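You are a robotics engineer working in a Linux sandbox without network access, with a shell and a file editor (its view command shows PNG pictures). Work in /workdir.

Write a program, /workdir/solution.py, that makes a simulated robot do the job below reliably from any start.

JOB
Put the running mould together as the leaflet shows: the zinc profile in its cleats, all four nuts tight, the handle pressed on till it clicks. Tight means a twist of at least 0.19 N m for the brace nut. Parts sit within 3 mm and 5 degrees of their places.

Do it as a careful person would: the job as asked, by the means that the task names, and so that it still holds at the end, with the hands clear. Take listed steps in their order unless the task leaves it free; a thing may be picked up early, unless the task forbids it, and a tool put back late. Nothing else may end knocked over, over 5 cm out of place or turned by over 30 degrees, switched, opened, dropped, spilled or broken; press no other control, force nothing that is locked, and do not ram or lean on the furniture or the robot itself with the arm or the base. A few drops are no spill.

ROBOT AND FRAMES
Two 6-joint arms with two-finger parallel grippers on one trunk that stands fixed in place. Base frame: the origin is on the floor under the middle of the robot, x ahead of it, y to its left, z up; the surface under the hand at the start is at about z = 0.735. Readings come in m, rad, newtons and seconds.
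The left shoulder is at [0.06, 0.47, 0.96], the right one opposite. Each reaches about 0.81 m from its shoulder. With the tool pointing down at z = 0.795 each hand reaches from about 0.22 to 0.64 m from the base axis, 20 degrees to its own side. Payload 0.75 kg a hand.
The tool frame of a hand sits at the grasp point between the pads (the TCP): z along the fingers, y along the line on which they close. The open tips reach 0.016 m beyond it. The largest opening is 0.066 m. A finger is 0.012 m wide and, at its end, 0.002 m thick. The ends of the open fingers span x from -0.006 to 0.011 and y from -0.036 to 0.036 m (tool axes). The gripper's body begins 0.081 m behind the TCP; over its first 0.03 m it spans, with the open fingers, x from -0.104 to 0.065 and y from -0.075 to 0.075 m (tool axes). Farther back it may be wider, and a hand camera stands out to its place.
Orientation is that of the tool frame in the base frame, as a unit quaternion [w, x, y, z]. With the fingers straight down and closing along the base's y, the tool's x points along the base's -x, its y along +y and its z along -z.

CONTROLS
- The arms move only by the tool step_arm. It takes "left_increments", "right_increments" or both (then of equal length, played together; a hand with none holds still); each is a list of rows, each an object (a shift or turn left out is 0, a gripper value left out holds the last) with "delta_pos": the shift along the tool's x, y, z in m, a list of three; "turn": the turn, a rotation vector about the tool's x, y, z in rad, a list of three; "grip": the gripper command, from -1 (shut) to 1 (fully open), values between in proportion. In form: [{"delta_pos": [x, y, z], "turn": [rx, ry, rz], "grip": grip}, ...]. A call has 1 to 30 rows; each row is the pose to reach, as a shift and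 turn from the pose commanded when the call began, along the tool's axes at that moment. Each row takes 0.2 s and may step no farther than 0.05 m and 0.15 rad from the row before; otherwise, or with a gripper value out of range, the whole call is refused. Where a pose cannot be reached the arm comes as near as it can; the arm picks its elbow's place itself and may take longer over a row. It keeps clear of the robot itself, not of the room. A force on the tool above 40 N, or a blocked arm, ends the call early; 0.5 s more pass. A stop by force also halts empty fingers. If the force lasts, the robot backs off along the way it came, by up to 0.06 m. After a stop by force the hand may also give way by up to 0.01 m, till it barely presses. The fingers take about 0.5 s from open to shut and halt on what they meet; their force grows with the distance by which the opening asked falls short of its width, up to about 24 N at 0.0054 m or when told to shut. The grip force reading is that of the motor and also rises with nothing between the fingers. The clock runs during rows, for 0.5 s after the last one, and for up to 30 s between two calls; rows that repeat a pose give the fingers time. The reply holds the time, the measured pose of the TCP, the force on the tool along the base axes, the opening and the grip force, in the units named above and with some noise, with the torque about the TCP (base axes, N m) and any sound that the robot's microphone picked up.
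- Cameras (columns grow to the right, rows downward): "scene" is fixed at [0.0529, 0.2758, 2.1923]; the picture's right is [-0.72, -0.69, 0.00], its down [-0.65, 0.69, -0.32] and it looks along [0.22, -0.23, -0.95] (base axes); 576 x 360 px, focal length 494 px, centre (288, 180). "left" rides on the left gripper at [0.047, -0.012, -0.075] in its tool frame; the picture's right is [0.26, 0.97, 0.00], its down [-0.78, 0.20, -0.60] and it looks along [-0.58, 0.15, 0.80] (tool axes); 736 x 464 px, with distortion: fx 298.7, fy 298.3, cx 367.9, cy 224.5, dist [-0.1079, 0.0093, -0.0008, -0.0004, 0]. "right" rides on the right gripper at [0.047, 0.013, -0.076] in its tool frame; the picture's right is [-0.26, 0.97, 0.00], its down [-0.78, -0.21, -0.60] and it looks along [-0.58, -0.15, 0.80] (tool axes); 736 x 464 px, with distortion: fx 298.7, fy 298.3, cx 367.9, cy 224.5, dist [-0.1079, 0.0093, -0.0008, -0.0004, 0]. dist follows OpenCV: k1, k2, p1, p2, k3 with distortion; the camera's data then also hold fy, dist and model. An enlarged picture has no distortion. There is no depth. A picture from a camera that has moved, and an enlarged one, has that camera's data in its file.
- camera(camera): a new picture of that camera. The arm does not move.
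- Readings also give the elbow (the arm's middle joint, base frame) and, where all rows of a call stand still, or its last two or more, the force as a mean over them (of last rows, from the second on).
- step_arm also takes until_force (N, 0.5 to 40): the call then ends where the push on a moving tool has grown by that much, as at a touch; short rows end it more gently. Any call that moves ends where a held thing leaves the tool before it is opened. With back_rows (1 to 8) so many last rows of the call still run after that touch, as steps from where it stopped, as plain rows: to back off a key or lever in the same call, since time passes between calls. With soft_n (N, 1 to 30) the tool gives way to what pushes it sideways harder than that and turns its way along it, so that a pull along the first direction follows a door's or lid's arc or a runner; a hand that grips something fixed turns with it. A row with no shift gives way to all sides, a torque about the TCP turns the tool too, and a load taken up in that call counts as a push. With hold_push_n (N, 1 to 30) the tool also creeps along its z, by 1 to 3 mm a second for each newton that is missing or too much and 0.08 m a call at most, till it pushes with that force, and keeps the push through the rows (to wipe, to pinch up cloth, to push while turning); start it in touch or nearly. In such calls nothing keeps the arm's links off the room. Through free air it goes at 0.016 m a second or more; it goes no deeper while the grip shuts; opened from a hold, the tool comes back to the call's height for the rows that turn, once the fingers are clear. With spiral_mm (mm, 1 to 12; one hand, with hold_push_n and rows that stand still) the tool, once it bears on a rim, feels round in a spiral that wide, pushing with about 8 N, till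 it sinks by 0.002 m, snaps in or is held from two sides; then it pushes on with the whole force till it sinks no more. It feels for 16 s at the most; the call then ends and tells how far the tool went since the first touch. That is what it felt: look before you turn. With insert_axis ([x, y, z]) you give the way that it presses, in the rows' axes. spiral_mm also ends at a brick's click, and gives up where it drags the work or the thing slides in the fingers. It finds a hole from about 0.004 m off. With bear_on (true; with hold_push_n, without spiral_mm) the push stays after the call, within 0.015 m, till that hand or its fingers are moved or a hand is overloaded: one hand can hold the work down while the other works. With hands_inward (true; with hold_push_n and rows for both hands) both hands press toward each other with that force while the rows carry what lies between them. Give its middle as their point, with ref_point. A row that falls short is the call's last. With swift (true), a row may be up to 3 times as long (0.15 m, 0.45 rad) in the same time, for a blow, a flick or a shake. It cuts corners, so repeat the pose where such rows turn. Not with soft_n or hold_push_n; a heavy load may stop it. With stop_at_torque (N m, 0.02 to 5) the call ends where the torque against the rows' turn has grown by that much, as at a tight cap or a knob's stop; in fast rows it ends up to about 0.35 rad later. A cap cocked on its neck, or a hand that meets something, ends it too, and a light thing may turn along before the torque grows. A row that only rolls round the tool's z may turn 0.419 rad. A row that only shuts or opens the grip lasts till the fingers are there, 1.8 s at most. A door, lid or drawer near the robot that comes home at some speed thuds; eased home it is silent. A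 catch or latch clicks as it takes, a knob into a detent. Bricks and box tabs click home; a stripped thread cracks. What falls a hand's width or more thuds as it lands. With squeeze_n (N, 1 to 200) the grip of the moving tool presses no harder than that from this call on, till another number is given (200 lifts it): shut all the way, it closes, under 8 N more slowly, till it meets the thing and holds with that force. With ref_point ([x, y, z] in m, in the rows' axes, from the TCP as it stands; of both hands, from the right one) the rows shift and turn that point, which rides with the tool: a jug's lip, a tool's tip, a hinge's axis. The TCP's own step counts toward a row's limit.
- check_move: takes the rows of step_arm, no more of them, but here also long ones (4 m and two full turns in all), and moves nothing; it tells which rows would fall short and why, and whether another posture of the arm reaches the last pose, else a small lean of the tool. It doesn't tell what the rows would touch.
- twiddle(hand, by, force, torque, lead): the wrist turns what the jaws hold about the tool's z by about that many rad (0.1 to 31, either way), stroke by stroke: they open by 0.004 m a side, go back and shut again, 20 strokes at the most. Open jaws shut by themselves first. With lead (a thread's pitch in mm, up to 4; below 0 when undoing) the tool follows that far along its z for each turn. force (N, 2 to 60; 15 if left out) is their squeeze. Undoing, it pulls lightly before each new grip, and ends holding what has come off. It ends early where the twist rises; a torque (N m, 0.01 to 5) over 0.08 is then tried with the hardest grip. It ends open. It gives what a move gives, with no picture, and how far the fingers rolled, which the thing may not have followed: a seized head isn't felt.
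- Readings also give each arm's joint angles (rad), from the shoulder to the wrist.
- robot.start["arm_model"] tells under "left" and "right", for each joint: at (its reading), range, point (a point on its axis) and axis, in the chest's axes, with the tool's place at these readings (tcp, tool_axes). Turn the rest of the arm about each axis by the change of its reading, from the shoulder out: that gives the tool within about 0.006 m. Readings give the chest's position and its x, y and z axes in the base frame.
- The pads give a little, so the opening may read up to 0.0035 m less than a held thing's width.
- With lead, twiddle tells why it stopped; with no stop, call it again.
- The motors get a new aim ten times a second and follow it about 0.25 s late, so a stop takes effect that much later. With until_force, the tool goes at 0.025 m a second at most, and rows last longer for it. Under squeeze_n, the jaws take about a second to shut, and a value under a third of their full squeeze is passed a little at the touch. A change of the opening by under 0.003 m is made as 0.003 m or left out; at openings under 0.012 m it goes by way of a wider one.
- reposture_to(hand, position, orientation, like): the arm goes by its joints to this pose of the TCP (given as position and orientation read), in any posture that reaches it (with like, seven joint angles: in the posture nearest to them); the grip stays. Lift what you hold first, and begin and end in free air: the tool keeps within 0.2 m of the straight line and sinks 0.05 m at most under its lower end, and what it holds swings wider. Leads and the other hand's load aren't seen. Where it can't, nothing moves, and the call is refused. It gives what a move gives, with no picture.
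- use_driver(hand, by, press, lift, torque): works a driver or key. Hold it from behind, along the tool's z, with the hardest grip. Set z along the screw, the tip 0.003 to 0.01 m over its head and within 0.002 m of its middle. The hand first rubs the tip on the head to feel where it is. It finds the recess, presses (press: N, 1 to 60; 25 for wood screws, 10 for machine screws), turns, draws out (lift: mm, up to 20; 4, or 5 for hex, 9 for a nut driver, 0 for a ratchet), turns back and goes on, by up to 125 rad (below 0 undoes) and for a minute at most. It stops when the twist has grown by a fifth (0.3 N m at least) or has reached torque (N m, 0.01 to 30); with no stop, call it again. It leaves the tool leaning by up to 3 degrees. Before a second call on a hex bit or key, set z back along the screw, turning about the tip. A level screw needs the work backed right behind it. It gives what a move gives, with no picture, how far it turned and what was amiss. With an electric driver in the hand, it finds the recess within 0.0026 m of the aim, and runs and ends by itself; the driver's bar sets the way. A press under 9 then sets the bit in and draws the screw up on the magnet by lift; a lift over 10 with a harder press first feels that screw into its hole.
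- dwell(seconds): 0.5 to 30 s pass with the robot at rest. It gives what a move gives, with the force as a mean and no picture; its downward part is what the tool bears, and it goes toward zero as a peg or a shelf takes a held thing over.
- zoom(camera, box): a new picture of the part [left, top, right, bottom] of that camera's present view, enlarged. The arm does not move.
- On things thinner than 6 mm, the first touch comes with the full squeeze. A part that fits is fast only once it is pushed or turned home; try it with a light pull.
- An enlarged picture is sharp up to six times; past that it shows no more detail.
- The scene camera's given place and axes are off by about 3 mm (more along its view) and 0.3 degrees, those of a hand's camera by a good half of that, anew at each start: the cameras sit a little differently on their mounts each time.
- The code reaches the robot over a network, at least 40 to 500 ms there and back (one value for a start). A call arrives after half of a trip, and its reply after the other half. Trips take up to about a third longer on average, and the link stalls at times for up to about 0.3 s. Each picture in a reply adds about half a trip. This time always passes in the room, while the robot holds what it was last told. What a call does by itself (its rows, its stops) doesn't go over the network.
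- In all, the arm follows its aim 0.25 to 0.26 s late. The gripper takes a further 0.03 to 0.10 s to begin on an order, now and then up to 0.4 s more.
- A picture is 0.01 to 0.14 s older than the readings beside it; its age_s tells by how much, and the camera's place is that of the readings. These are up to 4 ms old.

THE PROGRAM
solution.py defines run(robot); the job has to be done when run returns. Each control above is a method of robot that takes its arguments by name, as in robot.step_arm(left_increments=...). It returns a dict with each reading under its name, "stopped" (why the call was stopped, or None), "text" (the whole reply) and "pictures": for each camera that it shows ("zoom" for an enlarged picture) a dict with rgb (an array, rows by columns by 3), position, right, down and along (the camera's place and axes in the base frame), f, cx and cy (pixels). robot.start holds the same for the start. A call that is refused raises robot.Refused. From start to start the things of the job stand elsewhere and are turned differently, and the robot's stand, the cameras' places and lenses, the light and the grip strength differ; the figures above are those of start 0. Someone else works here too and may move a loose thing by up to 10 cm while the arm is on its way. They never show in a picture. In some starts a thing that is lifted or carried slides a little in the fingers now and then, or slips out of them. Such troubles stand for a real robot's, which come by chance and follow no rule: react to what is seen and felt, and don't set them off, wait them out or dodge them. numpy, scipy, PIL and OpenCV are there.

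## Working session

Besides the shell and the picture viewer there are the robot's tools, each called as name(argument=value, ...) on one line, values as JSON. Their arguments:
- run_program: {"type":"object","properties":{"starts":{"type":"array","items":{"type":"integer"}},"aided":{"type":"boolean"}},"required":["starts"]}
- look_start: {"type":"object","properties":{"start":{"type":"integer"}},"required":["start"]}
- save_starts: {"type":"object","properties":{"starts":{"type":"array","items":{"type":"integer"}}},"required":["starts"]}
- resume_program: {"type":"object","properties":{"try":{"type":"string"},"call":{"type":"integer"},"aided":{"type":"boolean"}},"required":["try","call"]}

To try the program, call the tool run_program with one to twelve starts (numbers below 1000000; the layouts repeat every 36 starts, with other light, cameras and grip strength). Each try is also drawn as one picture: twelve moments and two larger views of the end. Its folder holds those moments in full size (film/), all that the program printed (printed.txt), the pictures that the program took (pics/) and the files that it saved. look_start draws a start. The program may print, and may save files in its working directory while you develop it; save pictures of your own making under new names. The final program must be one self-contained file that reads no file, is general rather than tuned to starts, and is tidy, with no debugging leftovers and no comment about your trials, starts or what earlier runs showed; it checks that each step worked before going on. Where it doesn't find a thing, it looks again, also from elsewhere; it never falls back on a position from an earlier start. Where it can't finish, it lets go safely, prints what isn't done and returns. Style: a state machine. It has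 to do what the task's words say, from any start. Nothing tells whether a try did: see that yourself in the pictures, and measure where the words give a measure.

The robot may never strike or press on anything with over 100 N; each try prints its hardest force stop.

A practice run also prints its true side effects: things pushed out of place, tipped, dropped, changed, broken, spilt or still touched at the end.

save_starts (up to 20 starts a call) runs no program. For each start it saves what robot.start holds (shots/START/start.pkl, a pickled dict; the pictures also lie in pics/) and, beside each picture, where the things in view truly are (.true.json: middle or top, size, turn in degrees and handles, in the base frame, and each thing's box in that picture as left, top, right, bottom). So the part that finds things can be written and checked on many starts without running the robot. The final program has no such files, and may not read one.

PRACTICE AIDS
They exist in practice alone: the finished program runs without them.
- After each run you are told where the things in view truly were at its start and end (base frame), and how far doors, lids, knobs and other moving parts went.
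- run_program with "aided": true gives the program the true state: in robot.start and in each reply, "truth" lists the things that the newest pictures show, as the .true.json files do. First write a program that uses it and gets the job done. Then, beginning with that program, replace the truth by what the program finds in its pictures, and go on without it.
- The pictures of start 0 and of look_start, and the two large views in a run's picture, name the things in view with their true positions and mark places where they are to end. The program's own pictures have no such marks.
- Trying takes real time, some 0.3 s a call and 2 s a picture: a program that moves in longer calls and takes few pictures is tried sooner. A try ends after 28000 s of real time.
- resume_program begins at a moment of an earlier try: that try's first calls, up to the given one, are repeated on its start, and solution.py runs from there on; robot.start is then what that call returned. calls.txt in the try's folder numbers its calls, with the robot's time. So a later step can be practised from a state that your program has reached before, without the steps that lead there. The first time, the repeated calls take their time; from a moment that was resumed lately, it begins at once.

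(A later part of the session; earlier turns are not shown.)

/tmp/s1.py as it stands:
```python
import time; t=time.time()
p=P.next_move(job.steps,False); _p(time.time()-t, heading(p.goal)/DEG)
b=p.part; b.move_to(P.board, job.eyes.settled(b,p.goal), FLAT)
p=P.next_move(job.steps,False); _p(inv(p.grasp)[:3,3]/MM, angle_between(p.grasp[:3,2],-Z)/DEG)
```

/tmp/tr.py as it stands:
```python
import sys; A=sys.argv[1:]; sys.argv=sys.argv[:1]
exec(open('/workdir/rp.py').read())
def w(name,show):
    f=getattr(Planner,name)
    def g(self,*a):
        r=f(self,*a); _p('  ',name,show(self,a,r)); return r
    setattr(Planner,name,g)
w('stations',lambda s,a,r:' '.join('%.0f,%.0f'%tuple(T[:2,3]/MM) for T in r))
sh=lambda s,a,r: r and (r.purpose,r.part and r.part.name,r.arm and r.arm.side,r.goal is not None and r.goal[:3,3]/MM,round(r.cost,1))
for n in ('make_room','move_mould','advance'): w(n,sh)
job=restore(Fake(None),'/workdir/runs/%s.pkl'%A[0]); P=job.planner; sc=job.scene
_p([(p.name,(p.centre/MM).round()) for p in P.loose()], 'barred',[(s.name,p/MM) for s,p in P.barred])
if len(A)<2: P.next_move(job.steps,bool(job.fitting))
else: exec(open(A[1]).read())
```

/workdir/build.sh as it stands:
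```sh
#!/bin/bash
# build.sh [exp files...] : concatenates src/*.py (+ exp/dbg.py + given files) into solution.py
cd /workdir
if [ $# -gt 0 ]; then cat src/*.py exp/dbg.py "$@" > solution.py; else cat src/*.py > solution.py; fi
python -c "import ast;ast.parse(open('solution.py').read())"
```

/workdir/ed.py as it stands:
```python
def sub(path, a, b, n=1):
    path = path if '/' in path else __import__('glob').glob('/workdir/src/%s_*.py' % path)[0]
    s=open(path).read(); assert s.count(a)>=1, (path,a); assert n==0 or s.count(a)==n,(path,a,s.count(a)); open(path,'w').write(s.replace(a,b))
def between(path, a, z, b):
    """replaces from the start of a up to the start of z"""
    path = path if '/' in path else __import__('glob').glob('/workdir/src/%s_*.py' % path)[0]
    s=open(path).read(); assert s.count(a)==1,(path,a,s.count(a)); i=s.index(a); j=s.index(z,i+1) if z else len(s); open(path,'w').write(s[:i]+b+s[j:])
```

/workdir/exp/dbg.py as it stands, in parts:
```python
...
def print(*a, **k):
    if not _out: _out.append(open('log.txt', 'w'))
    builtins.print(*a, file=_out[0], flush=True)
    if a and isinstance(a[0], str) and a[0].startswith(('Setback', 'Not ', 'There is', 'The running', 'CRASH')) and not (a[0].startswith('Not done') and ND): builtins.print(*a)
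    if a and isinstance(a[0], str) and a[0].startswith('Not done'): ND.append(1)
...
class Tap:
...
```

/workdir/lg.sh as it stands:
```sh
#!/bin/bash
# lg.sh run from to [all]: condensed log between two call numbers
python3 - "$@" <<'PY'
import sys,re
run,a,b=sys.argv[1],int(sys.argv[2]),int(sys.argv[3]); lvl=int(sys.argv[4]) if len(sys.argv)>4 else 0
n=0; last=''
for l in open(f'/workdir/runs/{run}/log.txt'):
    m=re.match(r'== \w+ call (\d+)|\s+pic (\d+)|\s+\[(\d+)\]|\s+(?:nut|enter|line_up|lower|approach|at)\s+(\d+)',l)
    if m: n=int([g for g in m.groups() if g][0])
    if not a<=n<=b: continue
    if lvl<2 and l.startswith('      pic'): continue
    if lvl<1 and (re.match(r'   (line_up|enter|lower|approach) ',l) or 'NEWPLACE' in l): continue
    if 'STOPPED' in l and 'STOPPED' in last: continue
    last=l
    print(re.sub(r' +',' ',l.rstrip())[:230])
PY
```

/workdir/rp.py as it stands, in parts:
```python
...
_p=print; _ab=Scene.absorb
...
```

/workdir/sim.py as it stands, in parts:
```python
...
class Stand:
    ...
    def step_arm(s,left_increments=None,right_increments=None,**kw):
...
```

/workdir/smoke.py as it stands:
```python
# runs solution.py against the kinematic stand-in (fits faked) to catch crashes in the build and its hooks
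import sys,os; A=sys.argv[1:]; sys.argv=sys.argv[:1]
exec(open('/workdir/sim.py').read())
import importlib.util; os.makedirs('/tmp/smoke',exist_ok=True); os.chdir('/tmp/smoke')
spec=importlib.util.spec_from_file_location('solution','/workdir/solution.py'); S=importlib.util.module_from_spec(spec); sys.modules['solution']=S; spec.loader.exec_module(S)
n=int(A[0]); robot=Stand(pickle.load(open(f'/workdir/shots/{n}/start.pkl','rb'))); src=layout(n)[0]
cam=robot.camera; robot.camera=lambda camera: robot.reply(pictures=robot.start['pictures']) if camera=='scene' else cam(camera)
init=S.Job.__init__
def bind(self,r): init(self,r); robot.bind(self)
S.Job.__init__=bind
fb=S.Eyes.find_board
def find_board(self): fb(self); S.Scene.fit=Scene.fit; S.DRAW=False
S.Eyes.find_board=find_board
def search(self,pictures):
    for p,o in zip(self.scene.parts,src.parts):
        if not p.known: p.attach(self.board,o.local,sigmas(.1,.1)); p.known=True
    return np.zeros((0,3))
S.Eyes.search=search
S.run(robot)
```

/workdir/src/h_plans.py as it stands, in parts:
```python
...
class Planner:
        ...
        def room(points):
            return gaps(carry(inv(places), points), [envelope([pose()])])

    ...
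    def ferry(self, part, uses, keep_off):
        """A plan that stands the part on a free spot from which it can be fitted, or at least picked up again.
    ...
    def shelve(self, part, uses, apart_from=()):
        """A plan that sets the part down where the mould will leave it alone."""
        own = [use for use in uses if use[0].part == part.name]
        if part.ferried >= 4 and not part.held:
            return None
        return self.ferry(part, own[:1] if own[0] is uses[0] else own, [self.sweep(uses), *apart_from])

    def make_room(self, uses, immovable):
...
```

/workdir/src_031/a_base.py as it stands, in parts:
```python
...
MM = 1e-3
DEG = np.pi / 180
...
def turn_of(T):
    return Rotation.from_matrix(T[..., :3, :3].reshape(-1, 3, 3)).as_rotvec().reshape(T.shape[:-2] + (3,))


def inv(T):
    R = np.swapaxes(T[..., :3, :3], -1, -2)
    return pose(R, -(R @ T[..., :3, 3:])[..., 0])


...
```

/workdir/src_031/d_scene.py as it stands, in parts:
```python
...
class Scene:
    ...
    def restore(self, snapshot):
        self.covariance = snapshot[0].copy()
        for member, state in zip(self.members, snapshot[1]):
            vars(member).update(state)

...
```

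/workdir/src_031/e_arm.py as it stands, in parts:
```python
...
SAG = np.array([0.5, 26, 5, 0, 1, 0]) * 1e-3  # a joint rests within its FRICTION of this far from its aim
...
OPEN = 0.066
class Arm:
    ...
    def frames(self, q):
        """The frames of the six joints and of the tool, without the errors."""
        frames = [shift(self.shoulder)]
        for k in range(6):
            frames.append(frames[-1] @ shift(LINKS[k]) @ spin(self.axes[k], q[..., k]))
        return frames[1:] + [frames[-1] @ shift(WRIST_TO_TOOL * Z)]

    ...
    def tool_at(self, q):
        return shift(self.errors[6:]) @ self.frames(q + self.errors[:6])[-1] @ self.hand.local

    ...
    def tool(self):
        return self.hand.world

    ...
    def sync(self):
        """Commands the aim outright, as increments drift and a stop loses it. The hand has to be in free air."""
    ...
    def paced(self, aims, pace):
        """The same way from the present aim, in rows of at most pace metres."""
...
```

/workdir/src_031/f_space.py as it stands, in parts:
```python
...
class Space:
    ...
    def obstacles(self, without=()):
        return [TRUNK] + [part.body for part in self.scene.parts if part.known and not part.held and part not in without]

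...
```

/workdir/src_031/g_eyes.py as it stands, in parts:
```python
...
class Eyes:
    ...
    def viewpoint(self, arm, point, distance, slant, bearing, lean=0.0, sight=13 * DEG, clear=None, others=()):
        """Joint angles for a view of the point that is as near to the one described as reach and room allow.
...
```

```bash
cd /workdir && python - <<'E'
from ed import *
sub('h',"""        return self.ferry(part, own[:1] if own[0] is uses[0] else own, [self.sweep(uses), *apart_from])
""","""        due = own[0] is uses[0]
        sweep = self.sweep(uses[:1] if due and not part.round else uses)
        return self.ferry(part, own[:1] if due else own, [sweep, *apart_from])
""")
E
./build.sh exp/job.py; OMP_NUM_THREADS=1 python /tmp/tr.py 031_start105/cp454_choose /tmp/s1.py | tail -n +2; sed -n 60,90p sim.py
(OMP_NUM_THREADS=1 python sim.py 33 133 5 35 11 19 20 21 22 > /tmp/simA.txt 2>&1 &) ; OMP_NUM_THREADS=1 timeout 570 python sim.py 23 25 26 29 30 122 125 135 > /tmp/simB.txt 2>&1; cut -c1-220 /tmp/simA.txt /tmp/simB.txt
```

```text
   stations 424,-202 424,-202 424,-202 424,-35 424,-35 424,-35 424,-35
   advance ('ferry', 'long brace', 'left', array([343.2, -19.7, 744.3]), np.float64(1.7))
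9.109128475189209 80.0
   stations 424,-202 424,-202 424,-202 424,-202 424,-155 424,-155 424,-155
   advance ('fit', 'long brace', 'right', array([ 373.6, -282.1,  828. ]), np.float64(0.5))
[ 2.5 -0.  19.5] 0.0
    def note(*a):
        if not a[0].startswith(('Done','Not done')): out.append('\n   !'+a[0]+' '+(' < '.join(x.name for x in traceback.extract_tb(sys.exc_info()[2])[:0:-1]) if sys.exc_info()[2] else '')+'\n  ')
    print=note
    def tap(name):
        f=getattr(job,name)
        def g():
            p=job.plan
            if name=='pick': out.append(('%s:%s' if p.purpose=='fit' else '[%s:%s>%.0f,%.0f]').replace('%.0f,%.0f','%.0f,%.0f'%tuple(p.goal[:2,3]/MM))%(p.part.name[:3],p.arm.side[0]))
            if name=='slide': out.append('[SLIDE>%.0f,%.0f]'%tuple(p.goal[:2,3]/MM))
            return f()
        g.__name__=name; setattr(job,name,g)
    tap('pick'); tap('slide')
    st=job.planner.upright
    def up(*a,**k):
        r=st(*a,**k); out.append('/'+r[0].side[0]+('' if not k else 'H%.0f'%(r[2].width/MM) if r[2] else 'NOHOLD')); return r
    job.planner.upright=up
    signal.alarm(150)
    try: job.run()
    except Exception: out.append('CRASH '+repr(sys.exc_info()[1])+" < ".join(x.name+":%d"%x.lineno for x in traceback.extract_tb(sys.exc_info()[2])[:0:-1]))
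    print=_p; print(n,'%.0fs'%(time.time()-t0),'calls',robot.n,' '.join(out).replace('\n   !The running mould is together. \n  ','OK'),flush=True)
    return job
if ARGS and ARGS[0].isdigit():
    for n in ARGS: simulate(int(n)%100,seed=int(n)//100)
33 62s calls 1129 [nut:r>360,-520] [han:r>521,-503] [sli:r>463,-200] [sli:r>417,-200] sto:r zin:r pil:r [pil:l>340,40] pil:r [lon:l>340,-20] lon:r [sho:l>340,0] sho:r [SLIDE>417,115] nut:l /lH26 [SLIDE>417,55] nut:r /lH2
33 59s calls 1130 [nut:r>340,-520] [han:r>379,-427] [sli:r>463,-200] [sli:r>417,-200] sto:r zin:r pil:r [pil:l>340,40] pil:r [lon:l>340,-20] lon:r [sho:l>340,0] sho:r [SLIDE>417,115] nut:l /lH26 nut:r /lH26 [SLIDE>417,55
5 55s calls 1096 [nut:l>389,542] [nut:r>410,-320] [han:r>387,-199] [sli:l>467,45] sto:r zin:r [SLIDE>467,210] pil:l pil:l lon:l sho:l nut:l /lH26 nut:l /lH26 [SLIDE>467,0] nut:r /rH18 nut:r /rH18 [SLIDE>467,165] [han:r>3
35 59s calls 1083 [pil:l>340,310] [nut:l>440,390] [nut:r>340,-150] [sli:l>417,15] sto:r zin:r [SLIDE>417,150] pil:l pil:l lon:l sho:l nut:l /lH26 nut:r /lH26 [SLIDE>417,45] nut:r /rH18 [nut:l>408,347] nut:l /rH18 [han:r>
11 51s calls 976 [pil:l>310,320] [sli:r>367,40] sto:r zin:r [SLIDE>367,100] pil:l pil:l lon:l sho:l nut:l /lH26 nut:r /lH26 nut:r /rH18 nut:r /rH18 han:r /l OK
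19 40s calls 963 [han:r>559,-403] [sli:l>337,80] sto:r zin:r pil:l pil:r lon:l sho:l nut:l /lH26 nut:l /lH26 nut:r /rH18 nut:r /rH18 han:r /l OK
23 53s calls 982 [nut:r>400,-300] [han:r>559,-267] [sli:l>337,90] sto:r zin:r pil:l pil:l lon:l sho:l nut:l /lH26 nut:l /lH26 nut:r /rH18 nut:r /rH18 han:r /l OK
25 32s calls 1004 [pil:l>360,310] [sli:l>417,15] sto:r zin:r [SLIDE>417,150] pil:l pil:l lon:l sho:l nut:l /lH26 nut:l /lH26 [SLIDE>417,45] nut:r /rH18 nut:r /rH18 han:r /l OK
26 32s calls 953 [sli:r>367,40] sto:r zin:r [SLIDE>367,100] pil:l pil:l lon:l sho:l nut:l /lH26 nut:r /lH26 nut:r /rH18 nut:l /rH18 han:r /l OK
29 34s calls 953 [sli:l>417,140] sto:r zin:r pil:l pil:l lon:l sho:l nut:l /lH26 nut:l /lH26 [SLIDE>417,80] nut:r /rH18 nut:r /rH18 han:r /l OK
30 37s calls 981 [pil:l>320,270] [sli:l>337,90] sto:r zin:r pil:l pil:l lon:l sho:l nut:l /lH26 nut:l /lH26 nut:r /rH18 nut:r /rH18 [han:r>539,-413] han:r /l OK
22 49s calls 1064 [pil:l>340,350] [pil:l>380,390] [nut:l>420,350] [nut:l>460,390] [sli:l>417,15] sto:r zin:r [SLIDE>417,150] pil:l pil:l lon:l sho:l nut:l /lH26 nut:l /lH26 [SLIDE>417,45] nut:r /rH18 nut:r /rH18 han:r /l
25 44s calls 1008 [pil:l>340,330] [sli:l>417,15] sto:r zin:r [SLIDE>417,150] pil:l pil:l lon:l sho:l nut:l /lH26 nut:l /lH26 [SLIDE>417,45] nut:r /rH18 nut:r /rH18 han:r /l OK
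35 50s calls 1083 [pil:l>340,310] [nut:l>440,390] [nut:r>340,-150] [sli:l>417,15] sto:r zin:r [SLIDE>417,150] pil:l pil:l lon:l sho:l nut:l /lH26 nut:r /lH26 [SLIDE>417,45] nut:r /rH18 [nut:l>408,347] nut:l /rH18 [han:r>
```

```bash
cd /workdir && grep -c "OK$" /tmp/simA.txt /tmp/simB.txt; grep -c . /tmp/simA.txt /tmp/simB.txt; OMP_NUM_THREADS=1 python smoke.py 0 | tail -3
```

```text
/tmp/simA.txt:7
/tmp/simB.txt:8
/tmp/simA.txt:7
/tmp/simB.txt:8
The running mould is together.
```

run_program(starts=[127,128,129,130,131,133,134,137,138,141,143,113], aided=true)

```text
start 127: the program ran to its end; ended at 1670 s after 1401 calls; force stops 0; side effects: none; picture: runs/032_start127/film.png
truly, at the start (base frame, m): stock middle [0.486, -0.31, 0.797], turned -90.0 degrees; zinc profile middle [0.406, -0.285, 0.795], turned -90.0 degrees; pillar middle [0.274, 0.426, 0.774], turned 57.0 degrees; long brace middle [0.495, 0.31, 0.757], turned -89.0 degrees; pillar middle [0.551, 0.032, 0.774], turned -16.0 degrees; short brace middle [0.435, 0.31, 0.757], turned -92.0 degrees; brace nut middle [0.544, 0.279, 0.752], turned -139.0 degrees; brace nut middle [0.391, 0.182, 0.752], turned -91.0 degrees; brace nut middle [0.367, -0.265, 0.752], turned -57.0 degrees; brace nut middle [0.259, -0.371, 0.752], turned -26.0 degrees; red handle middle [0.347, -0.129, 0.758], turned -5.0 degrees; running mould work board middle [0.4, 0.01, 0.749], turned -90.0 degrees; slipper middle [0.395, 0.08, 0.797], turned -90.0 degrees; leaflet middle [0.727, 0.123, 0.868], turned -90.0 degrees
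truly, at the end (base frame, m): stock middle [0.328, 0.026, 0.797], turned -93.0 degrees; zinc profile middle [0.319, -0.003, 0.8], turned -93.0 degrees; pillar middle [0.436, 0.091, 0.799], turned -100.0 degrees; long brace middle [0.282, 0.019, 0.834], turned -61.0 degrees; pillar middle [0.237, 0.101, 0.799], turned -81.0 degrees; short brace middle [0.382, 0.043, 0.834], turned -138.0 degrees; brace nut middle [0.236, 0.101, 0.847], turned -173.0 degrees; brace nut middle [0.436, 0.091, 0.847], turned 146.0 degrees; brace nut middle [0.33, -0.004, 0.847], turned -79.0 degrees; brace nut middle [0.327, -0.062, 0.847], turned -168.0 degrees; red handle middle [0.336, 0.101, 0.85], turned 133.0 degrees
The running mould is together.

start 128: the program ran to its end; ended at 714 s after 447 calls; force stops 0; side effects: none; picture: runs/032_start128/film.png
truly, at the start (base frame, m): stock middle [0.486, -0.21, 0.797], turned -90.0 degrees; zinc profile middle [0.406, -0.185, 0.795], turned -90.0 degrees; pillar middle [0.276, 0.503, 0.774], turned 78.0 degrees; long brace middle [0.495, 0.41, 0.757], turned -89.0 degrees; pillar middle [0.579, 0.278, 0.774], turned -108.0 degrees; short brace middle [0.435, 0.41, 0.757], turned -92.0 degrees; brace nut middle [0.336, 0.336, 0.752], turned -154.0 degrees; brace nut middle [0.317, 0.459, 0.752], turned -31.0 degrees; brace nut middle [0.358, -0.166, 0.752], turned 124.0 degrees; brace nut middle [0.458, 0.036, 0.752], turned -134.0 degrees; red handle middle [0.359, -0.078, 0.758], turned -1.0 degrees; running mould work board middle [0.4, 0.11, 0.749], turned -90.0 degrees; slipper middle [0.395, 0.18, 0.797], turned -90.0 degrees; leaflet middle [0.723, 0.027, 0.868], turned -94.0 degrees
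truly, at the end (base frame, m): stock middle [0.335, 0.019, 0.797], turned -90.0 degrees; zinc profile middle [0.328, -0.011, 0.8], turned -90.0 degrees; pillar middle [0.44, 0.09, 0.798], turned -168.0 degrees; long brace middle [0.423, 0.091, 0.779], turned -86.0 degrees; pillar middle [0.238, 0.088, 0.798], turned -68.0 degrees; short brace middle [0.435, 0.41, 0.757], turned -92.0 degrees; brace nut middle [0.336, 0.336, 0.752], turned -154.0 degrees; brace nut middle [0.317, 0.459, 0.752], turned -31.0 degrees; brace nut middle [0.358, -0.166, 0.752], turned 124.0 degrees; brace nut middle [0.559, 0.42, 0.752], turned -140.0 degrees; red handle middle [0.32, 0.539, 0.758], turned -70.0 degrees
Setback in fit: the long brace slipped out of the fingers
There is no way to get on with the long brace on its studs
Not done: the long brace on its studs

start 129: the program ran to its end; ended at 1857 s after 1425 calls; force stops 0; side effects: none; picture: runs/032_start129/film.png
truly, at the start (base frame, m): stock middle [0.586, -0.31, 0.797], turned -90.0 degrees; zinc profile middle [0.506, -0.285, 0.795], turned -90.0 degrees; pillar middle [0.45, 0.404, 0.774], turned 139.0 degrees; long brace middle [0.595, 0.31, 0.757], turned -89.0 degrees; pillar middle [0.331, 0.393, 0.774], turned 46.0 degrees; short brace middle [0.535, 0.31, 0.757], turned -92.0 degrees; brace nut middle [0.642, 0.233, 0.752], turned -9.0 degrees; brace nut middle [0.553, 0.173, 0.752], turned 35.0 degrees; brace nut middle [0.394, -0.123, 0.752], turned -20.0 degrees; brace nut middle [0.435, -0.429, 0.752], turned 164.0 degrees; red handle middle [0.512, -0.122, 0.758], turned -68.0 degrees; running mould work board middle [0.5, 0.01, 0.749], turned -90.0 degrees; slipper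 middle [0.495, 0.08, 0.797], turned -90.0 degrees
truly, at the end (base frame, m): stock middle [0.411, -0.018, 0.797], turned -91.0 degrees; zinc profile middle [0.403, -0.048, 0.8], turned -91.0 degrees; pillar middle [0.318, 0.055, 0.799], turned 138.0 degrees; long brace middle [0.366, -0.026, 0.834], turned 120.0 degrees; pillar middle [0.516, 0.049, 0.799], turned -102.0 degrees; short brace middle [0.464, 0.0, 0.834], turned 44.0 degrees; brace nut middle [0.413, -0.106, 0.847], turned -80.0 degrees; brace nut middle [0.517, 0.049, 0.847], turned 102.0 degrees; brace nut middle [0.414, -0.048, 0.847], turned 105.0 degrees; brace nut middle [0.317, 0.055, 0.847], turned -95.0 degrees; red handle middle [0.417, 0.057, 0.85], turned -144.0 degrees
The running mould is together.

start 130: the program ran to its end; ended at 2722 s after 1617 calls; force stops 0; side effects: none; picture: runs/032_start130/film.png
truly, at the start (base frame, m): stock middle [0.586, -0.36, 0.797], turned -90.0 degrees; zinc profile middle [0.506, -0.335, 0.795], turned -90.0 degrees; pillar middle [0.339, 0.08, 0.774], turned -140.0 degrees; long brace middle [0.595, 0.26, 0.757], turned -89.0 degrees; pillar middle [0.349, 0.197, 0.774], turned 142.0 degrees; short brace middle [0.535, 0.26, 0.757], turned -92.0 degrees; brace nut middle [0.542, 0.145, 0.752], turned 83.0 degrees; brace nut middle [0.431, 0.115, 0.752], turned 55.0 degrees; brace nut middle [0.47, -0.265, 0.752], turned -70.0 degrees; brace nut middle [0.59, -0.148, 0.752], turned -59.0 degrees; red handle middle [0.507, -0.219, 0.758], turned 88.0 degrees; slipper middle [0.495, 0.03, 0.797], turned -90.0 degrees; running mould work board middle [0.5, -0.04, 0.749], turned -90.0 degrees
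truly, at the end (base frame, m): stock middle [0.4, -0.028, 0.797], turned -92.0 degrees; zinc profile middle [0.392, -0.058, 0.8], turned -92.0 degrees; pillar middle [0.506, 0.039, 0.799], turned 125.0 degrees; long brace middle [0.355, -0.036, 0.834], turned 120.0 degrees; pillar middle [0.308, 0.046, 0.799], turned 138.0 degrees; short brace middle [0.454, -0.01, 0.834], turned 43.0 degrees; brace nut middle [0.307, 0.046, 0.847], turned 51.0 degrees; brace nut middle [0.507, 0.038, 0.847], turned 91.0 degrees; brace nut middle [0.403, -0.058, 0.847], turned 144.0 degrees; brace nut middle [0.401, -0.116, 0.847], turned -64.0 degrees; red handle middle [0.407, 0.047, 0.85], turned 109.0 degrees
Setback in pick: the long brace slipped out of the fingers
Setback in pick: the long brace is not where it was
Setback in pick: the long brace has moved
The running mould is together.

start 131: the program ran to its end; ended at 1725 s after 1346 calls; force stops 0; side effects: none; picture: runs/032_start131/film.png
truly, at the start (base frame, m): stock middle [0.486, -0.21, 0.797], turned -90.0 degrees; zinc profile middle [0.406, -0.185, 0.795], turned -90.0 degrees; pillar middle [0.349, 0.367, 0.774], turned 134.0 degrees; long brace middle [0.495, 0.41, 0.757], turned -89.0 degrees; pillar middle [0.509, 0.236, 0.774], turned 33.0 degrees; short brace middle [0.435, 0.41, 0.757], turned -92.0 degrees; brace nut middle [0.538, 0.393, 0.752], turned 179.0 degrees; brace nut middle [0.221, 0.28, 0.752], turned 178.0 degrees; brace nut middle [0.481, -0.059, 0.752], turned 91.0 degrees; brace nut middle [0.235, -0.208, 0.752], turned -50.0 degrees; red handle middle [0.419, -0.074, 0.758], turned -50.0 degrees; slipper middle [0.395, 0.18, 0.797], turned -90.0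 degrees; running mould work board middle [0.4, 0.11, 0.749], turned -90.0 degrees; leaflet middle [0.754, 0.168, 0.868], turned -92.0 degrees
truly, at the end (base frame, m): stock middle [0.319, 0.017, 0.797], turned -92.0 degrees; zinc profile middle [0.312, -0.013, 0.8], turned -92.0 degrees; pillar middle [0.226, 0.089, 0.799], turned 144.0 degrees; long brace middle [0.274, 0.008, 0.834], turned 120.0 degrees; pillar middle [0.425, 0.084, 0.799], turned -130.0 degrees; short brace middle [0.373, 0.034, 0.834], turned 44.0 degrees; brace nut middle [0.425, 0.083, 0.847], turned -166.0 degrees; brace nut middle [0.225, 0.089, 0.847], turned 24.0 degrees; brace nut middle [0.322, -0.013, 0.847], turned -1.0 degrees; brace nut middle [0.321, -0.071, 0.847], turned -60.0 degrees; red handle middle [0.326, 0.091, 0.85], turned 120.0 degrees
The running mould is together.

start 133: the program ran to its end; ended at 1807 s after 1449 calls; force stops 0; side effects: none; picture: runs/032_start133/film.png
truly, at the start (base frame, m): stock middle [0.586, -0.36, 0.797], turned -90.0 degrees; zinc profile middle [0.506, -0.335, 0.795], turned -90.0 degrees; pillar middle [0.536, 0.371, 0.774], turned -95.0 degrees; long brace middle [0.595, 0.26, 0.757], turned -89.0 degrees; pillar middle [0.447, -0.086, 0.774], turned -78.0 degrees; short brace middle [0.535, 0.26, 0.757], turned -92.0 degrees; brace nut middle [0.453, 0.407, 0.752], turned 81.0 degrees; brace nut middle [0.671, 0.267, 0.752], turned 69.0 degrees; brace nut middle [0.587, -0.188, 0.752], turned -76.0 degrees; brace nut middle [0.427, -0.473, 0.752], turned 35.0 degrees; red handle middle [0.423, -0.234, 0.758], turned -48.0 degrees; slipper middle [0.495, 0.03, 0.797], turned -90.0 degrees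; running mould work board middle [0.5, -0.04, 0.749], turned -90.0 degrees
truly, at the end (base frame, m): stock middle [0.412, -0.028, 0.797], turned -91.0 degrees; zinc profile middle [0.405, -0.057, 0.8], turned -91.0 degrees; pillar middle [0.517, 0.039, 0.799], turned 5.0 degrees; long brace middle [0.367, -0.036, 0.834], turned -59.0 degrees; pillar middle [0.318, 0.046, 0.799], turned -39.0 degrees; short brace middle [0.466, -0.009, 0.834], turned 44.0 degrees; brace nut middle [0.517, 0.039, 0.847], turned 129.0 degrees; brace nut middle [0.415, -0.116, 0.847], turned 44.0 degrees; brace nut middle [0.416, -0.058, 0.847], turned -74.0 degrees; brace nut middle [0.317, 0.045, 0.847], turned 20.0 degrees; red handle middle [0.418, 0.047, 0.85], turned 132.0 degrees
Setback in press: the handle is not pressed home
The running mould is together.

start 134: the program ran to its end; ended at 2158 s after 1305 calls; force stops 0; side effects: none; picture: runs/032_start134/film.png
truly, at the start (base frame, m): stock middle [0.536, -0.41, 0.797], turned -90.0 degrees; zinc profile middle [0.456, -0.385, 0.795], turned -90.0 degrees; pillar middle [0.396, 0.339, 0.774], turned 104.0 degrees; long brace middle [0.545, 0.21, 0.757], turned -89.0 degrees; pillar middle [0.293, 0.327, 0.774], turned 12.0 degrees; short brace middle [0.485, 0.21, 0.757], turned -92.0 degrees; brace nut middle [0.275, 0.189, 0.752], turned 49.0 degrees; brace nut middle [0.604, 0.064, 0.752], turned 106.0 degrees; brace nut middle [0.414, -0.45, 0.752], turned -67.0 degrees; brace nut middle [0.471, -0.524, 0.752], turned -106.0 degrees; red handle middle [0.356, -0.257, 0.758], turned -127.0 degrees; slipper middle [0.445, -0.02, 0.797], turned -90.0 degrees; running mould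 work board middle [0.45, -0.09, 0.749], turned -90.0 degrees
truly, at the end (base frame, m): stock middle [0.351, 0.027, 0.797], turned -93.0 degrees; zinc profile middle [0.343, -0.003, 0.8], turned -92.0 degrees; pillar middle [0.259, 0.101, 0.799], turned -55.0 degrees; long brace middle [0.305, 0.019, 0.834], turned 120.0 degrees; pillar middle [0.458, 0.092, 0.799], turned -141.0 degrees; short brace middle [0.405, 0.043, 0.834], turned 42.0 degrees; brace nut middle [0.458, 0.091, 0.847], turned 127.0 degrees; brace nut middle [0.351, -0.061, 0.847], turned 81.0 degrees; brace nut middle [0.354, -0.003, 0.847], turned -139.0 degrees; brace nut middle [0.259, 0.101, 0.847], turned -171.0 degrees; red handle middle [0.359, 0.102, 0.85], turned 153.0 degrees
Setback in pick: the nut has moved
Setback in pick: the nut is not where it was
The running mould is together.

start 137: the program ran to its end; ended at 2068 s after 1583 calls; force stops 0; side effects: none; picture: runs/032_start137/film.png
truly, at the start (base frame, m): stock middle [0.586, -0.31, 0.797], turned -90.0 degrees; zinc profile middle [0.506, -0.285, 0.795], turned -90.0 degrees; pillar middle [0.465, 0.214, 0.774], turned 54.0 degrees; long brace middle [0.595, 0.31, 0.757], turned -89.0 degrees; pillar middle [0.342, 0.228, 0.774], turned -78.0 degrees; short brace middle [0.535, 0.31, 0.757], turned -92.0 degrees; brace nut middle [0.334, 0.352, 0.752], turned -64.0 degrees; brace nut middle [0.339, 0.269, 0.752], turned 77.0 degrees; brace nut middle [0.496, -0.184, 0.752], turned 55.0 degrees; brace nut middle [0.465, -0.104, 0.752], turned 112.0 degrees; red handle middle [0.434, -0.3, 0.758], turned -31.0 degrees; slipper middle [0.495, 0.08, 0.797], turned -90.0 degrees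; running mould work board middle [0.5, 0.01, 0.749], turned -90.0 degrees
truly, at the end (base frame, m): stock middle [0.42, -0.024, 0.797], turned -91.0 degrees; zinc profile middle [0.413, -0.054, 0.8], turned -90.0 degrees; pillar middle [0.524, 0.045, 0.799], turned -112.0 degrees; long brace middle [0.375, -0.033, 0.834], turned 121.0 degrees; pillar middle [0.325, 0.047, 0.799], turned -87.0 degrees; short brace middle [0.474, -0.005, 0.834], turned 45.0 degrees; brace nut middle [0.524, 0.045, 0.847], turned 15.0 degrees; brace nut middle [0.324, 0.047, 0.847], turned -68.0 degrees; brace nut middle [0.423, -0.112, 0.847], turned -50.0 degrees; brace nut middle [0.423, -0.054, 0.847], turned 100.0 degrees; red handle middle [0.424, 0.051, 0.85], turned 178.0 degrees
Setback in pick: the slipper slipped out of the fingers
Setback in pick: the nut is not where it was
Setback in press: the handle is not pressed home
The running mould is together.

start 138: the program ran to its end; ended at 1741 s after 830 calls; force stops 0; side effects: none; picture: runs/032_start138/film.png
truly, at the start (base frame, m): stock middle [0.486, -0.36, 0.797], turned -90.0 degrees; zinc profile middle [0.406, -0.335, 0.795], turned -90.0 degrees; pillar middle [0.563, 0.24, 0.774], turned -155.0 degrees; long brace middle [0.495, 0.26, 0.757], turned -89.0 degrees; pillar middle [0.317, -0.099, 0.774], turned 165.0 degrees; short brace middle [0.435, 0.26, 0.757], turned -92.0 degrees; brace nut middle [0.345, 0.365, 0.752], turned 148.0 degrees; brace nut middle [0.334, 0.419, 0.745], turned 114.0 degrees; brace nut middle [0.35, -0.387, 0.752], turned -27.0 degrees; brace nut middle [0.211, -0.3, 0.747], turned 113.0 degrees; red handle middle [0.296, -0.188, 0.758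], turned 113.0 degrees; slipper middle [0.395, 0.03, 0.797], turned -90.0 degrees; running mould work board middle [0.4, -0.04, 0.749], turned -90.0 degrees; leaflet middle [0.714, -0.11, 0.868], turned -91.0 degrees
truly, at the end (base frame, m): stock middle [0.486, -0.36, 0.797], turned -90.0 degrees; zinc profile middle [0.406, -0.335, 0.795], turned -90.0 degrees; pillar middle [0.563, 0.24, 0.774], turned -155.0 degrees; long brace middle [0.495, 0.26, 0.757], turned -89.0 degrees; pillar middle [0.317, -0.099, 0.774], turned 165.0 degrees; short brace middle [0.435, 0.26, 0.757], turned -92.0 degrees; brace nut middle [0.345, 0.365, 0.752], turned 148.0 degrees; brace nut middle [0.334, 0.419, 0.745], turned 114.0 degrees; brace nut middle [0.35, -0.387, 0.752], turned -27.0 degrees; brace nut middle [0.211, -0.3, 0.747], turned 113.0 degrees; red handle middle [0.296, -0.188, 0.758], turned 113.0 degrees
Setback in survey: the right hand did not get to its place
Setback in search: the right hand did not get to its place
Setback in search: the right hand did not get to its place
Setback in search: the right hand did not get to its place
Setback in search: the right hand did not get to its place
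Setback in search: the right hand did not get to its place
Setback in search: the right hand did not get to its place
Setback in search: the right hand did not get to its place
Setback in search: the right hand did not get to its place
Setback in search: the right hand did not get to its place
Setback in search: the right hand did not get to its place
Setback in search: the right hand did not get to its place
Setback in search: the right hand did not get to its place
Setback in search: the right hand did not get to its place
Setback in search: the right hand did not get to its place
Setback in search: the right hand did not get to its place
Setback in search: the right hand did not get to its place
Setback in search: the right hand did not get to its place
Not done: the stock in the slipper's groove

start 141: the program ran to its end; ended at 2190 s after 1529 calls; force stops 0; side effects: none; picture: runs/032_start141/film.png
truly, at the start (base frame, m): stock middle [0.586, -0.41, 0.797], turned -90.0 degrees; zinc profile middle [0.506, -0.385, 0.795], turned -90.0 degrees; pillar middle [0.411, 0.038, 0.774], turned 41.0 degrees; long brace middle [0.595, 0.21, 0.757], turned -89.0 degrees; pillar middle [0.419, 0.306, 0.774], turned -12.0 degrees; short brace middle [0.535, 0.21, 0.757], turned -92.0 degrees; brace nut middle [0.689, 0.189, 0.747], turned -151.0 degrees; brace nut middle [0.34, 0.186, 0.752], turned -108.0 degrees; brace nut middle [0.541, -0.407, 0.752], turned -3.0 degrees; brace nut middle [0.456, -0.155, 0.752], turned 57.0 degrees; red handle middle [0.486, -0.256, 0.758], turned -82.0 degrees; slipper middle [0.495, -0.02, 0.797], turned -90.0 degrees; running mould work board middle [0.5, -0.09, 0.749], turned -90.0 degrees
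truly, at the end (base frame, m): stock middle [0.42, -0.016, 0.797], turned -93.0 degrees; zinc profile middle [0.411, -0.046, 0.8], turned -93.0 degrees; pillar middle [0.526, 0.047, 0.799], turned 20.0 degrees; long brace middle [0.374, -0.023, 0.834], turned -61.0 degrees; pillar middle [0.328, 0.059, 0.799], turned -26.0 degrees; short brace middle [0.474, 0.0, 0.834], turned -138.0 degrees; brace nut middle [0.419, -0.104, 0.847], turned 145.0 degrees; brace nut middle [0.527, 0.048, 0.847], turned -120.0 degrees; brace nut middle [0.422, -0.046, 0.847], turned 149.0 degrees; brace nut middle [0.327, 0.059, 0.847], turned -2.0 degrees; red handle middle [0.427, 0.059, 0.85], turned 88.0 degrees
The running mould is together.

start 143: the program ran to its end; ended at 2074 s after 1446 calls; force stops 0; side effects: none; picture: runs/032_start143/film.png
truly, at the start (base frame, m): stock middle [0.586, -0.36, 0.797], turned -90.0 degrees; zinc profile middle [0.506, -0.335, 0.795], turned -90.0 degrees; pillar middle [0.408, 0.313, 0.774], turned 38.0 degrees; long brace middle [0.595, 0.26, 0.757], turned -89.0 degrees; pillar middle [0.346, 0.179, 0.774], turned 12.0 degrees; short brace middle [0.535, 0.26, 0.757], turned -92.0 degrees; brace nut middle [0.33, 0.059, 0.752], turned -116.0 degrees; brace nut middle [0.696, 0.24, 0.747], turned 94.0 degrees; brace nut middle [0.539, -0.315, 0.752], turned -54.0 degrees; brace nut middle [0.459, -0.122, 0.752], turned 49.0 degrees; red handle middle [0.605, -0.212, 0.758], turned 38.0 degrees; running mould work board middle [0.5, -0.04, 0.749], turned -90.0 degrees; slipper middle [0.495, 0.03, 0.797], turned -90.0 degrees
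truly, at the end (base frame, m): stock middle [0.408, -0.03, 0.797], turned -93.0 degrees; zinc profile middle [0.399, -0.06, 0.8], turned -93.0 degrees; pillar middle [0.316, 0.045, 0.799], turned 36.0 degrees; long brace middle [0.361, -0.037, 0.834], turned 119.0 degrees; pillar middle [0.514, 0.034, 0.799], turned 147.0 degrees; short brace middle [0.461, -0.013, 0.834], turned 42.0 degrees; brace nut middle [0.515, 0.034, 0.847], turned 166.0 degrees; brace nut middle [0.407, -0.118, 0.847], turned 12.0 degrees; brace nut middle [0.41, -0.06, 0.847], turned 17.0 degrees; brace nut middle [0.315, 0.045, 0.847], turned -34.0 degrees; red handle middle [0.416, 0.045, 0.85], turned 110.0 degrees
Setback in press: the handle is not pressed home
The running mould is together.

start 113: the program ran to its end; ended at 2059 s after 1438 calls; force stops 0; side effects: none; picture: runs/032_start113/film.png
truly, at the start (base frame, m): stock middle [0.636, -0.21, 0.797], turned -90.0 degrees; zinc profile middle [0.556, -0.185, 0.795], turned -90.0 degrees; pillar middle [0.43, 0.286, 0.774], turned 123.0 degrees; long brace middle [0.645, 0.41, 0.757], turned -89.0 degrees; pillar middle [0.532, 0.276, 0.774], turned -36.0 degrees; short brace middle [0.585, 0.41, 0.757], turned -92.0 degrees; brace nut middle [0.361, 0.225, 0.747], turned -154.0 degrees; brace nut middle [0.478, 0.503, 0.752], turned 39.0 degrees; brace nut middle [0.517, -0.105, 0.752], turned 58.0 degrees; red handle middle [0.456, -0.145, 0.758], turned -105.0 degrees; slipper middle [0.545, 0.18, 0.797], turned -90.0 degrees; running mould work board middle [0.55, 0.11, 0.749], turned -90.0 degrees; leaflet middle [0.871, 0.187, 0.868], turned -85.0 degrees
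truly, at the end (base frame, m): stock middle [0.458, 0.108, 0.797], turned -93.0 degrees; zinc profile middle [0.45, 0.078, 0.8], turned -93.0 degrees; pillar middle [0.564, 0.172, 0.799], turned -88.0 degrees; long brace middle [0.412, 0.101, 0.834], turned 119.0 degrees; pillar middle [0.366, 0.182, 0.799], turned -39.0 degrees; short brace middle [0.512, 0.124, 0.834], turned 42.0 degrees; brace nut middle [0.565, 0.172, 0.847], turned -129.0 degrees; brace nut middle [0.366, 0.183, 0.847], turned 7.0 degrees; brace nut middle [0.46, 0.078, 0.847], turned -151.0 degrees; brace nut middle [0.458, 0.02, 0.847], turned 3.0 degrees; red handle middle [0.465, 0.183, 0.85], turned 100.0 degrees
The running mould is together.
```

```bash
cd /workdir; grep -v "pic " runs/032_start138/log.txt | head -20 | cut -c1-200; head -60 runs/032_start138/calls.txt | cut -c1-220 | tail -45
```

```text
== choose call 0 t 0 cpu 1
== survey call 0 t 0 cpu 1
   at 79 travel:1030 < views:1136 < search:1363 < survey:2332
Setback in survey: the right hand did not get to its place
== recover call 79 t 165 cpu 26
== choose call 80 t 168 cpu 26
== search call 80 t 168 cpu 26
   at 123 travel:1030 < views:1136 < search:1363 < search:2350
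Setback in search: the right hand did not get to its place
== recover call 123 t 258 cpu 36
== choose call 124 t 260 cpu 36
== search call 124 t 260 cpu 36
   at 167 travel:1030 < views:1136 < search:1363 < search:2350
Setback in search: the right hand did not get to its place
== recover call 167 t 350 cpu 45
== choose call 168 t 352 cpu 45
== search call 168 t 352 cpu 45
   at 211 travel:1030 < views:1136 < search:1363 < search:2350
Setback in search: the right hand did not get to its place
== recover call 211 t 442 cpu 55
16 36.0 s camera
17 40.0 s step_arm
18 40.2 s camera
19 45.0 s step_arm
20 45.3 s camera
21 50.2 s step_arm
22 52.6 s step_arm
23 52.8 s camera
24 56.3 s step_arm
25 56.5 s camera
26 59.9 s step_arm
27 60.2 s camera
28 64.9 s step_arm
29 65.2 s camera
30 68.8 s step_arm
31 69.0 s camera
32 73.2 s step_arm
33 73.5 s camera
34 77.7 s step_arm
35 77.9 s camera
36 83.7 s step_arm
37 84.0 s camera
38 93.2 s step_arm
39 96.6 s step_arm
40 96.8 s camera
41 97.4 s zoom
42 101.2 s step_arm
43 101.5 s camera
44 102.1 s zoom
45 106.8 s step_arm
46 109.9 s step_arm
47 110.1 s camera
48 110.7 s zoom
49 114.1 s step_arm
50 114.3 s camera
51 114.9 s zoom
52 119.7 s step_arm
53 119.9 s camera
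54 120.6 s zoom
55 123.9 s step_arm
56 124.2 s camera
57 125.0 s zoom
58 129.5 s step_arm
59 129.8 s camera
60 130.3 s zoom
```

```bash
cd /workdir && ./lg.sh 032_start128 370 460 0 | cut -c1-200 | head -60; for s in 130 137 133 143; do echo $s; grep -B6 -A3 "Setback" runs/032_start$s/log.txt | grep -v "  pic " | cut -c1-170; done
```

```text
== check call 414 t 625 cpu 96
 rest True [-1.3 0.1 0.1] turn [ 0.1 -0.3 0.1]
== tick call 419 t 625 cpu 98
Done: a pillar on the near stud
== choose call 419 t 625 cpu 98
 PLAN fit long brace by left cost 0.0 from [499.8 414.5 752.9] tilt 0 to [295.5 13.4 828.1] slants 0 0 w 33.8
== pick call 419 t 625 cpu 99
 closed pick 432 21.4 13.9
 PLAN fit long brace by left cost 0.0 from [501.9 413.2 794.5] tilt 1 to [295.5 13.4 828.2] slants 0 0 w 21.4
== fit call 434 t 653 cpu 101
 [435] STOPPED step_arm: stopped in row 25 (left hand): the held thing left the tool; the commanded pose is now the measured one
 at 435 send:757 < follow:796 < travel:1026 < hover:1888 < approach:2077 < fit:2414
Setback in fit: the long brace slipped out of the fingers
== recover call 435 t 660 cpu 101
== choose call 437 t 664 cpu 101
== search call 437 t 664 cpu 101
 board [405.7 114.1 749. ] tilt 0
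 leaflet [707.9 32.9 869.8] tilt 0
 slipper [345. 92.9 797. ] tilt 0
 stock [341.8 23. 797. ] tilt 0
 zinc [334.6 -7. 799.3] tilt 0
 long brace [212.7 162.7 749.5] tilt 0
 short brace [440.1 414.4 757.8] tilt 0
 pillar [444.7 94.7 798.6] tilt 0
 pillar [243.8 91.6 797.5] tilt 0
 nut [564.4 424.9 752.9] tilt 0
 nut [ 363.6 -162.1 751.5] tilt 1
 nut [322. 463. 752.1] tilt 1
 nut [341.3 340.1 752.1] tilt 1
 handle [324.9 542.9 759. ] tilt 81
== choose call 444 t 676 cpu 109
There is no way to get on with the long brace on its studs
== give_up call 444 t 676 cpu 132
Not done: the long brace on its studs
Not done: the short brace on its studs
Not done: a tight nut on the far stud
Not done: a tight nut on the near stud
Not done: a tight nut on the middle stud
Not done: a tight nut on the end stud
Not done: the handle pressed on its peg
END call 447 t 714 cpu 133 mem 261
130
== pick call 543 t 879 cpu 131
   closed pick 554 21.4 14.1
   [555] STOPPED step_arm: stopped in row 8 (left hand): the held thing left the tool; the commanded pose is now the measured one
   at 555 send:757 < follow:796 < glide:805 < rise:810 < pick:1945 < pick:2387
Setback in pick: the long brace slipped out of the fingers
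== recover call 555 t 909 cpu 132
== choose call 558 t 915 cpu 132
== search call 558 t 915 cpu 132
--
== choose call 565 t 930 cpu 148
   PLAN fit long brace by left cost 0.6 from [536.4 239.8 744.3] tilt 0 to [370.4  76.6 829.1] slants 0 0 w 13.0
== pick call 565 t 930 cpu 150
   at 569 check_lying:1903 < close_on:1925 < g:2651 < pick:1943 < pick:2387
Setback in pick: the long brace is not where it was
== recover call 569 t 951 cpu 150
== choose call 572 t 959 cpu 150
== search call 572 t 959 cpu 150
--
== choose call 578 t 973 cpu 156
   PLAN fit long brace by left cost 0.9 from [599.9 269.8 744.5] tilt 0 to [370.4  76.5 829.2] slants 0 0 w 55.0
== pick call 578 t 973 cpu 157
   at 583 close_on:1930 < g:2651 < pick:1943 < pick:2387
Setback in pick: the long brace has moved
== recover call 583 t 986 cpu 157
== choose call 586 t 993 cpu 157
   PLAN slide stock by left cost 0.0 from [419.4 156.2 745.1] tilt 0 to [419.6 123.5 744.7] slants 0 0 w 55.0
137
== pick call 150 t 270 cpu 54
   closed pick 159 49.7 38.9
   [160] STOPPED step_arm: stopped in row 8 (left hand): the held thing left the tool; the commanded pose is now the measured one
   at 160 send:757 < follow:796 < glide:805 < rise:810 < pick:1945 < pick:2387
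Setback in pick: the slipper slipped out of the fingers
== recover call 160 t 293 cpu 55
== choose call 163 t 298 cpu 55
== search call 163 t 298 cpu 55
--
== choose call 1239 t 1599 cpu 245
   PLAN fit nut by right cost 0.2 from [ 406.4 -257.7  744.3] tilt 0 to [ 425.6 -106.5  844.6] slants 0 0 w 37.4
== pick call 1239 t 1599 cpu 246
   at 1244 check_lying:1903 < close_on:1925 < g:2651 < pick:1943 < pick:2387
Setback in pick: the nut is not where it was
== recover call 1244 t 1610 cpu 248
== choose call 1247 t 1617 cpu 248
== search call 1247 t 1617 cpu 248
--
   rest True [-0.5 -0.1  0.4] turn [-0.3  0.3  0.3]
   at 1548 press:2465
Setback in press: the handle is not pressed home
== recover call 1548 t 2008 cpu 306
== choose call 1549 t 2013 cpu 306
== check call 1549 t 2013 cpu 306
133
   rest True [-0.4 -0.1  0.8] turn [-0.5  0.1 -0.3]
   at 1414 press:2465
Setback in press: the handle is not pressed home
== recover call 1414 t 1750 cpu 259
== choose call 1415 t 1755 cpu 259
== check call 1415 t 1755 cpu 259
143
   rest True [-0.4 -0.   0.4] turn [-0.3  0.2 -0. ]
   at 1411 press:2465
Setback in press: the handle is not pressed home
== recover call 1411 t 2011 cpu 266
== choose call 1412 t 2017 cpu 266
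== check call 1412 t 2017 cpu 266
```

```bash
cd /workdir && sed -n 68,82p runs/032_start138/calls.txt; cat > /tmp/s1.py <<'E'
R=job.rig.right
_p('q',R.q*100,'aim',R.aim*100,'tool',R.tool[:3,3]/MM)
for sp in [(216,-296,754),(355,-383,754)]:
 spot=np.array(sp)*MM
 for sl,b in ((30,35),(50,-25)):
  q=job.eyes.viewpoint(R,spot,.22,sl*DEG,b*DEG,clear=.03)
  T=R.tool_at(q); _p(sp,q*100,T[:3,3]/MM,T[:3,2].round(2),'wrist',R.frames(q)[4][:3,3]/MM,'room',job.space.room(R,q[None],OPEN,job.space.obstacles())/MM)
E
OMP_NUM_THREADS=1 python /tmp/tr.py 032_start138/cp79_recover /tmp/s1.py; for s in 133 137 143; do grep -A28 "== press" runs/032_start$s/log.txt | grep -v "  pic " | cut -c1-150 | grep -v "^--"; done
```

```text
68 147.4 s step_arm
69 147.7 s camera
70 148.5 s zoom
71 153.6 s step_arm
72 157.3 s step_arm
73 157.5 s camera
74 158.4 s zoom
75 160.6 s step_arm
76 161.6 s reposture_to
77 162.8 s step_arm
78 163.8 s reposture_to
79 165.0 s step_arm
80 167.6 s step_arm
81 168.6 s reposture_to
82 172.4 s step_arm
[('slipper', array([395.,  30., 797.])), ('stock', array([ 484., -361.,  797.])), ('zinc', array([ 405., -335.,  795.])), ('long brace', array([496., 260., 757.])), ('short brace', array([436., 260., 757.])), ('pillar', array([564., 239., 774.])), ('pillar', array([316., -99., 774.])), ('nut', array([ 347., -387.,  752.])), ('nut', array([347., 365., 752.])), ('handle', array([ 294., -187.,  758.]))] barred []
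q [ -17.2  -47.1  271.1   44.5  101.8 -195. ] aim [ -45.4  -39.6  276.8   58.3  110.5 -230.6] tool [ 215.1 -415.1  887.5]
(216, -296, 754) [  48.8  -42.2  263.5   27.    76.5 -117.2] [ 224.1 -340.1  886.1] [ 0.   0.3 -1. ] wrist [ 211.9 -389.2 1078.5] room [30.2]
(216, -296, 754) [ 87.2 -38.8 255.8 -10.9  82.1  24.5] [ 209.1 -318.3  891.5] [ 0.1  0.1 -1. ] wrist [ 182.2 -324.6 1091.1] room [35.]
(355, -383, 754) [   4.1  -17.8  242.5   26.6   70.3 -107.5] [ 338.7 -424.8  886.1] [ 0.2  0.2 -1. ] wrist [ 299.7 -460.1 1077.9] room [35.]
(355, -383, 754) [ 67.2 -35.5 268.4 -72.9  53.6 135.5] [ 288.7 -386.5  876.7] [ 0.5 -0.1 -0.9] wrist [ 192.8 -364.3 1055.8] room [35.]
== press call 1391 t 1710 cpu 254
   upright left None
   pressed, clicks 0
   rest True [-0.4 -0.1  0.8] turn [-0.5  0.1 -0.3]
   at 1414 press:2465
Setback in press: the handle is not pressed home
== recover call 1414 t 1750 cpu 259
== choose call 1415 t 1755 cpu 259
== check call 1415 t 1755 cpu 259
   rest True [-0.4 -0.   0.7] turn [-0.4  0.1 -0.4]
== choose call 1420 t 1755 cpu 262
== press call 1420 t 1755 cpu 262
   upright left None
   [1433] SOUND ['heard: snap']
   pressed, clicks 1
   rest True [-0.4 -0.2 -0.4] turn [-0.5  0.4 -0.3]
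== tick call 1440 t 1784 cpu 267
Done: the handle pressed on its peg
== choose call 1440 t 1784 cpu 267
== inspect call 1440 t 1784 cpu 267
The running mould is together.
END call 1449 t 1807 cpu 270 mem 256
== press call 1525 t 1968 cpu 301
   upright left None
   pressed, clicks 0
   [1544] NEWPLACE brace nut [ 423. -111.  847.] -50.0 0
   rest True [-0.5 -0.1  0.4] turn [-0.3  0.3  0.3]
   at 1548 press:2465
Setback in press: the handle is not pressed home
== recover call 1548 t 2008 cpu 306
== choose call 1549 t 2013 cpu 306
== check call 1549 t 2013 cpu 306
   rest True [-0.6 -0.1  0.5] turn [-0.4  0.4  0.3]
== choose call 1554 t 2013 cpu 309
== press call 1554 t 2013 cpu 309
   upright left None
   [1567] SOUND ['heard: snap']
   pressed, clicks 1
   [1570] NEWPLACE stock [420. -24. 797.] -91.0 0
   rest True [-0.2 -0.1 -0.6] turn [-0.2  0.  -0.4]
== tick call 1574 t 2043 cpu 314
Done: the handle pressed on its peg
== choose call 1574 t 2043 cpu 314
== inspect call 1574 t 2043 cpu 314
The running mould is together.
END call 1583 t 2068 cpu 316 mem 254
== press call 1392 t 1972 cpu 262
   upright left None
   pressed, clicks 0
   [1407] NEWPLACE pillar [514.  35. 799.] 147.0 0
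   rest True [-0.4 -0.   0.4] turn [-0.3  0.2 -0. ]
   at 1411 press:2465
Setback in press: the handle is not pressed home
== recover call 1411 t 2011 cpu 266
== choose call 1412 t 2017 cpu 266
== check call 1412 t 2017 cpu 266
   rest True [-0.4  0.1  0.5] turn [-0.2  0.3 -0.1]
== choose call 1417 t 2017 cpu 269
== press call 1417 t 2017 cpu 269
   upright left None
   [1430] SOUND ['heard: snap']
   pressed, clicks 1
   rest True [-0.2 -0.1 -0.5] turn [-0.1  0.1 -0.1]
== tick call 1437 t 2049 cpu 274
Done: the handle pressed on its peg
== choose call 1437 t 2049 cpu 274
== inspect call 1437 t 2049 cpu 274
The running mould is together.
END call 1446 t 2074 cpu 276 mem 250
```

```bash
cd /workdir && ls runs/032_start138/film | head -20; python - <<'E'
from PIL import Image
import glob
fs=sorted(glob.glob('/workdir/runs/032_start138/film/*'))
im=Image.open(fs[5]); print(im.size)
E
cat > exp/probe.py <<'E'

def run(robot):
    robot = Tap(robot)
    job = restore(robot, '/workdir/runs/032_start138/cp79_recover.pkl')
    arm = job.rig.right
    goal = arm.aim + SAG
    builtins.print('goal', goal * 100, arm.tool_at(goal)[:3] * 100)
    arm.synced = False; arm.sync()
    aims = arm.paced([goal], 0.04)
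    steps = inv(arm.frames(arm.aim)[-1]) @ arm.frames(np.array(aims))[-1]
    rows = [{'delta_pos': s[:3, 3].tolist(), 'turn': turn_of(s).tolist()} for s in steps]
    builtins.print(robot.check_move(right_increments=rows)['text'][:900])
    builtins.print(robot.step_arm(right_increments=rows)['text'][:700])
E
./build.sh exp/probe.py
```

```text
00_0s.png
01_50s.png
02_101s.png
03_168s.png
04_275s.png
05_430s.png
06_594s.png
07_824s.png
08_1020s.png
09_1261s.png
10_1478s.png
11_1741s.png
(640, 400)
```

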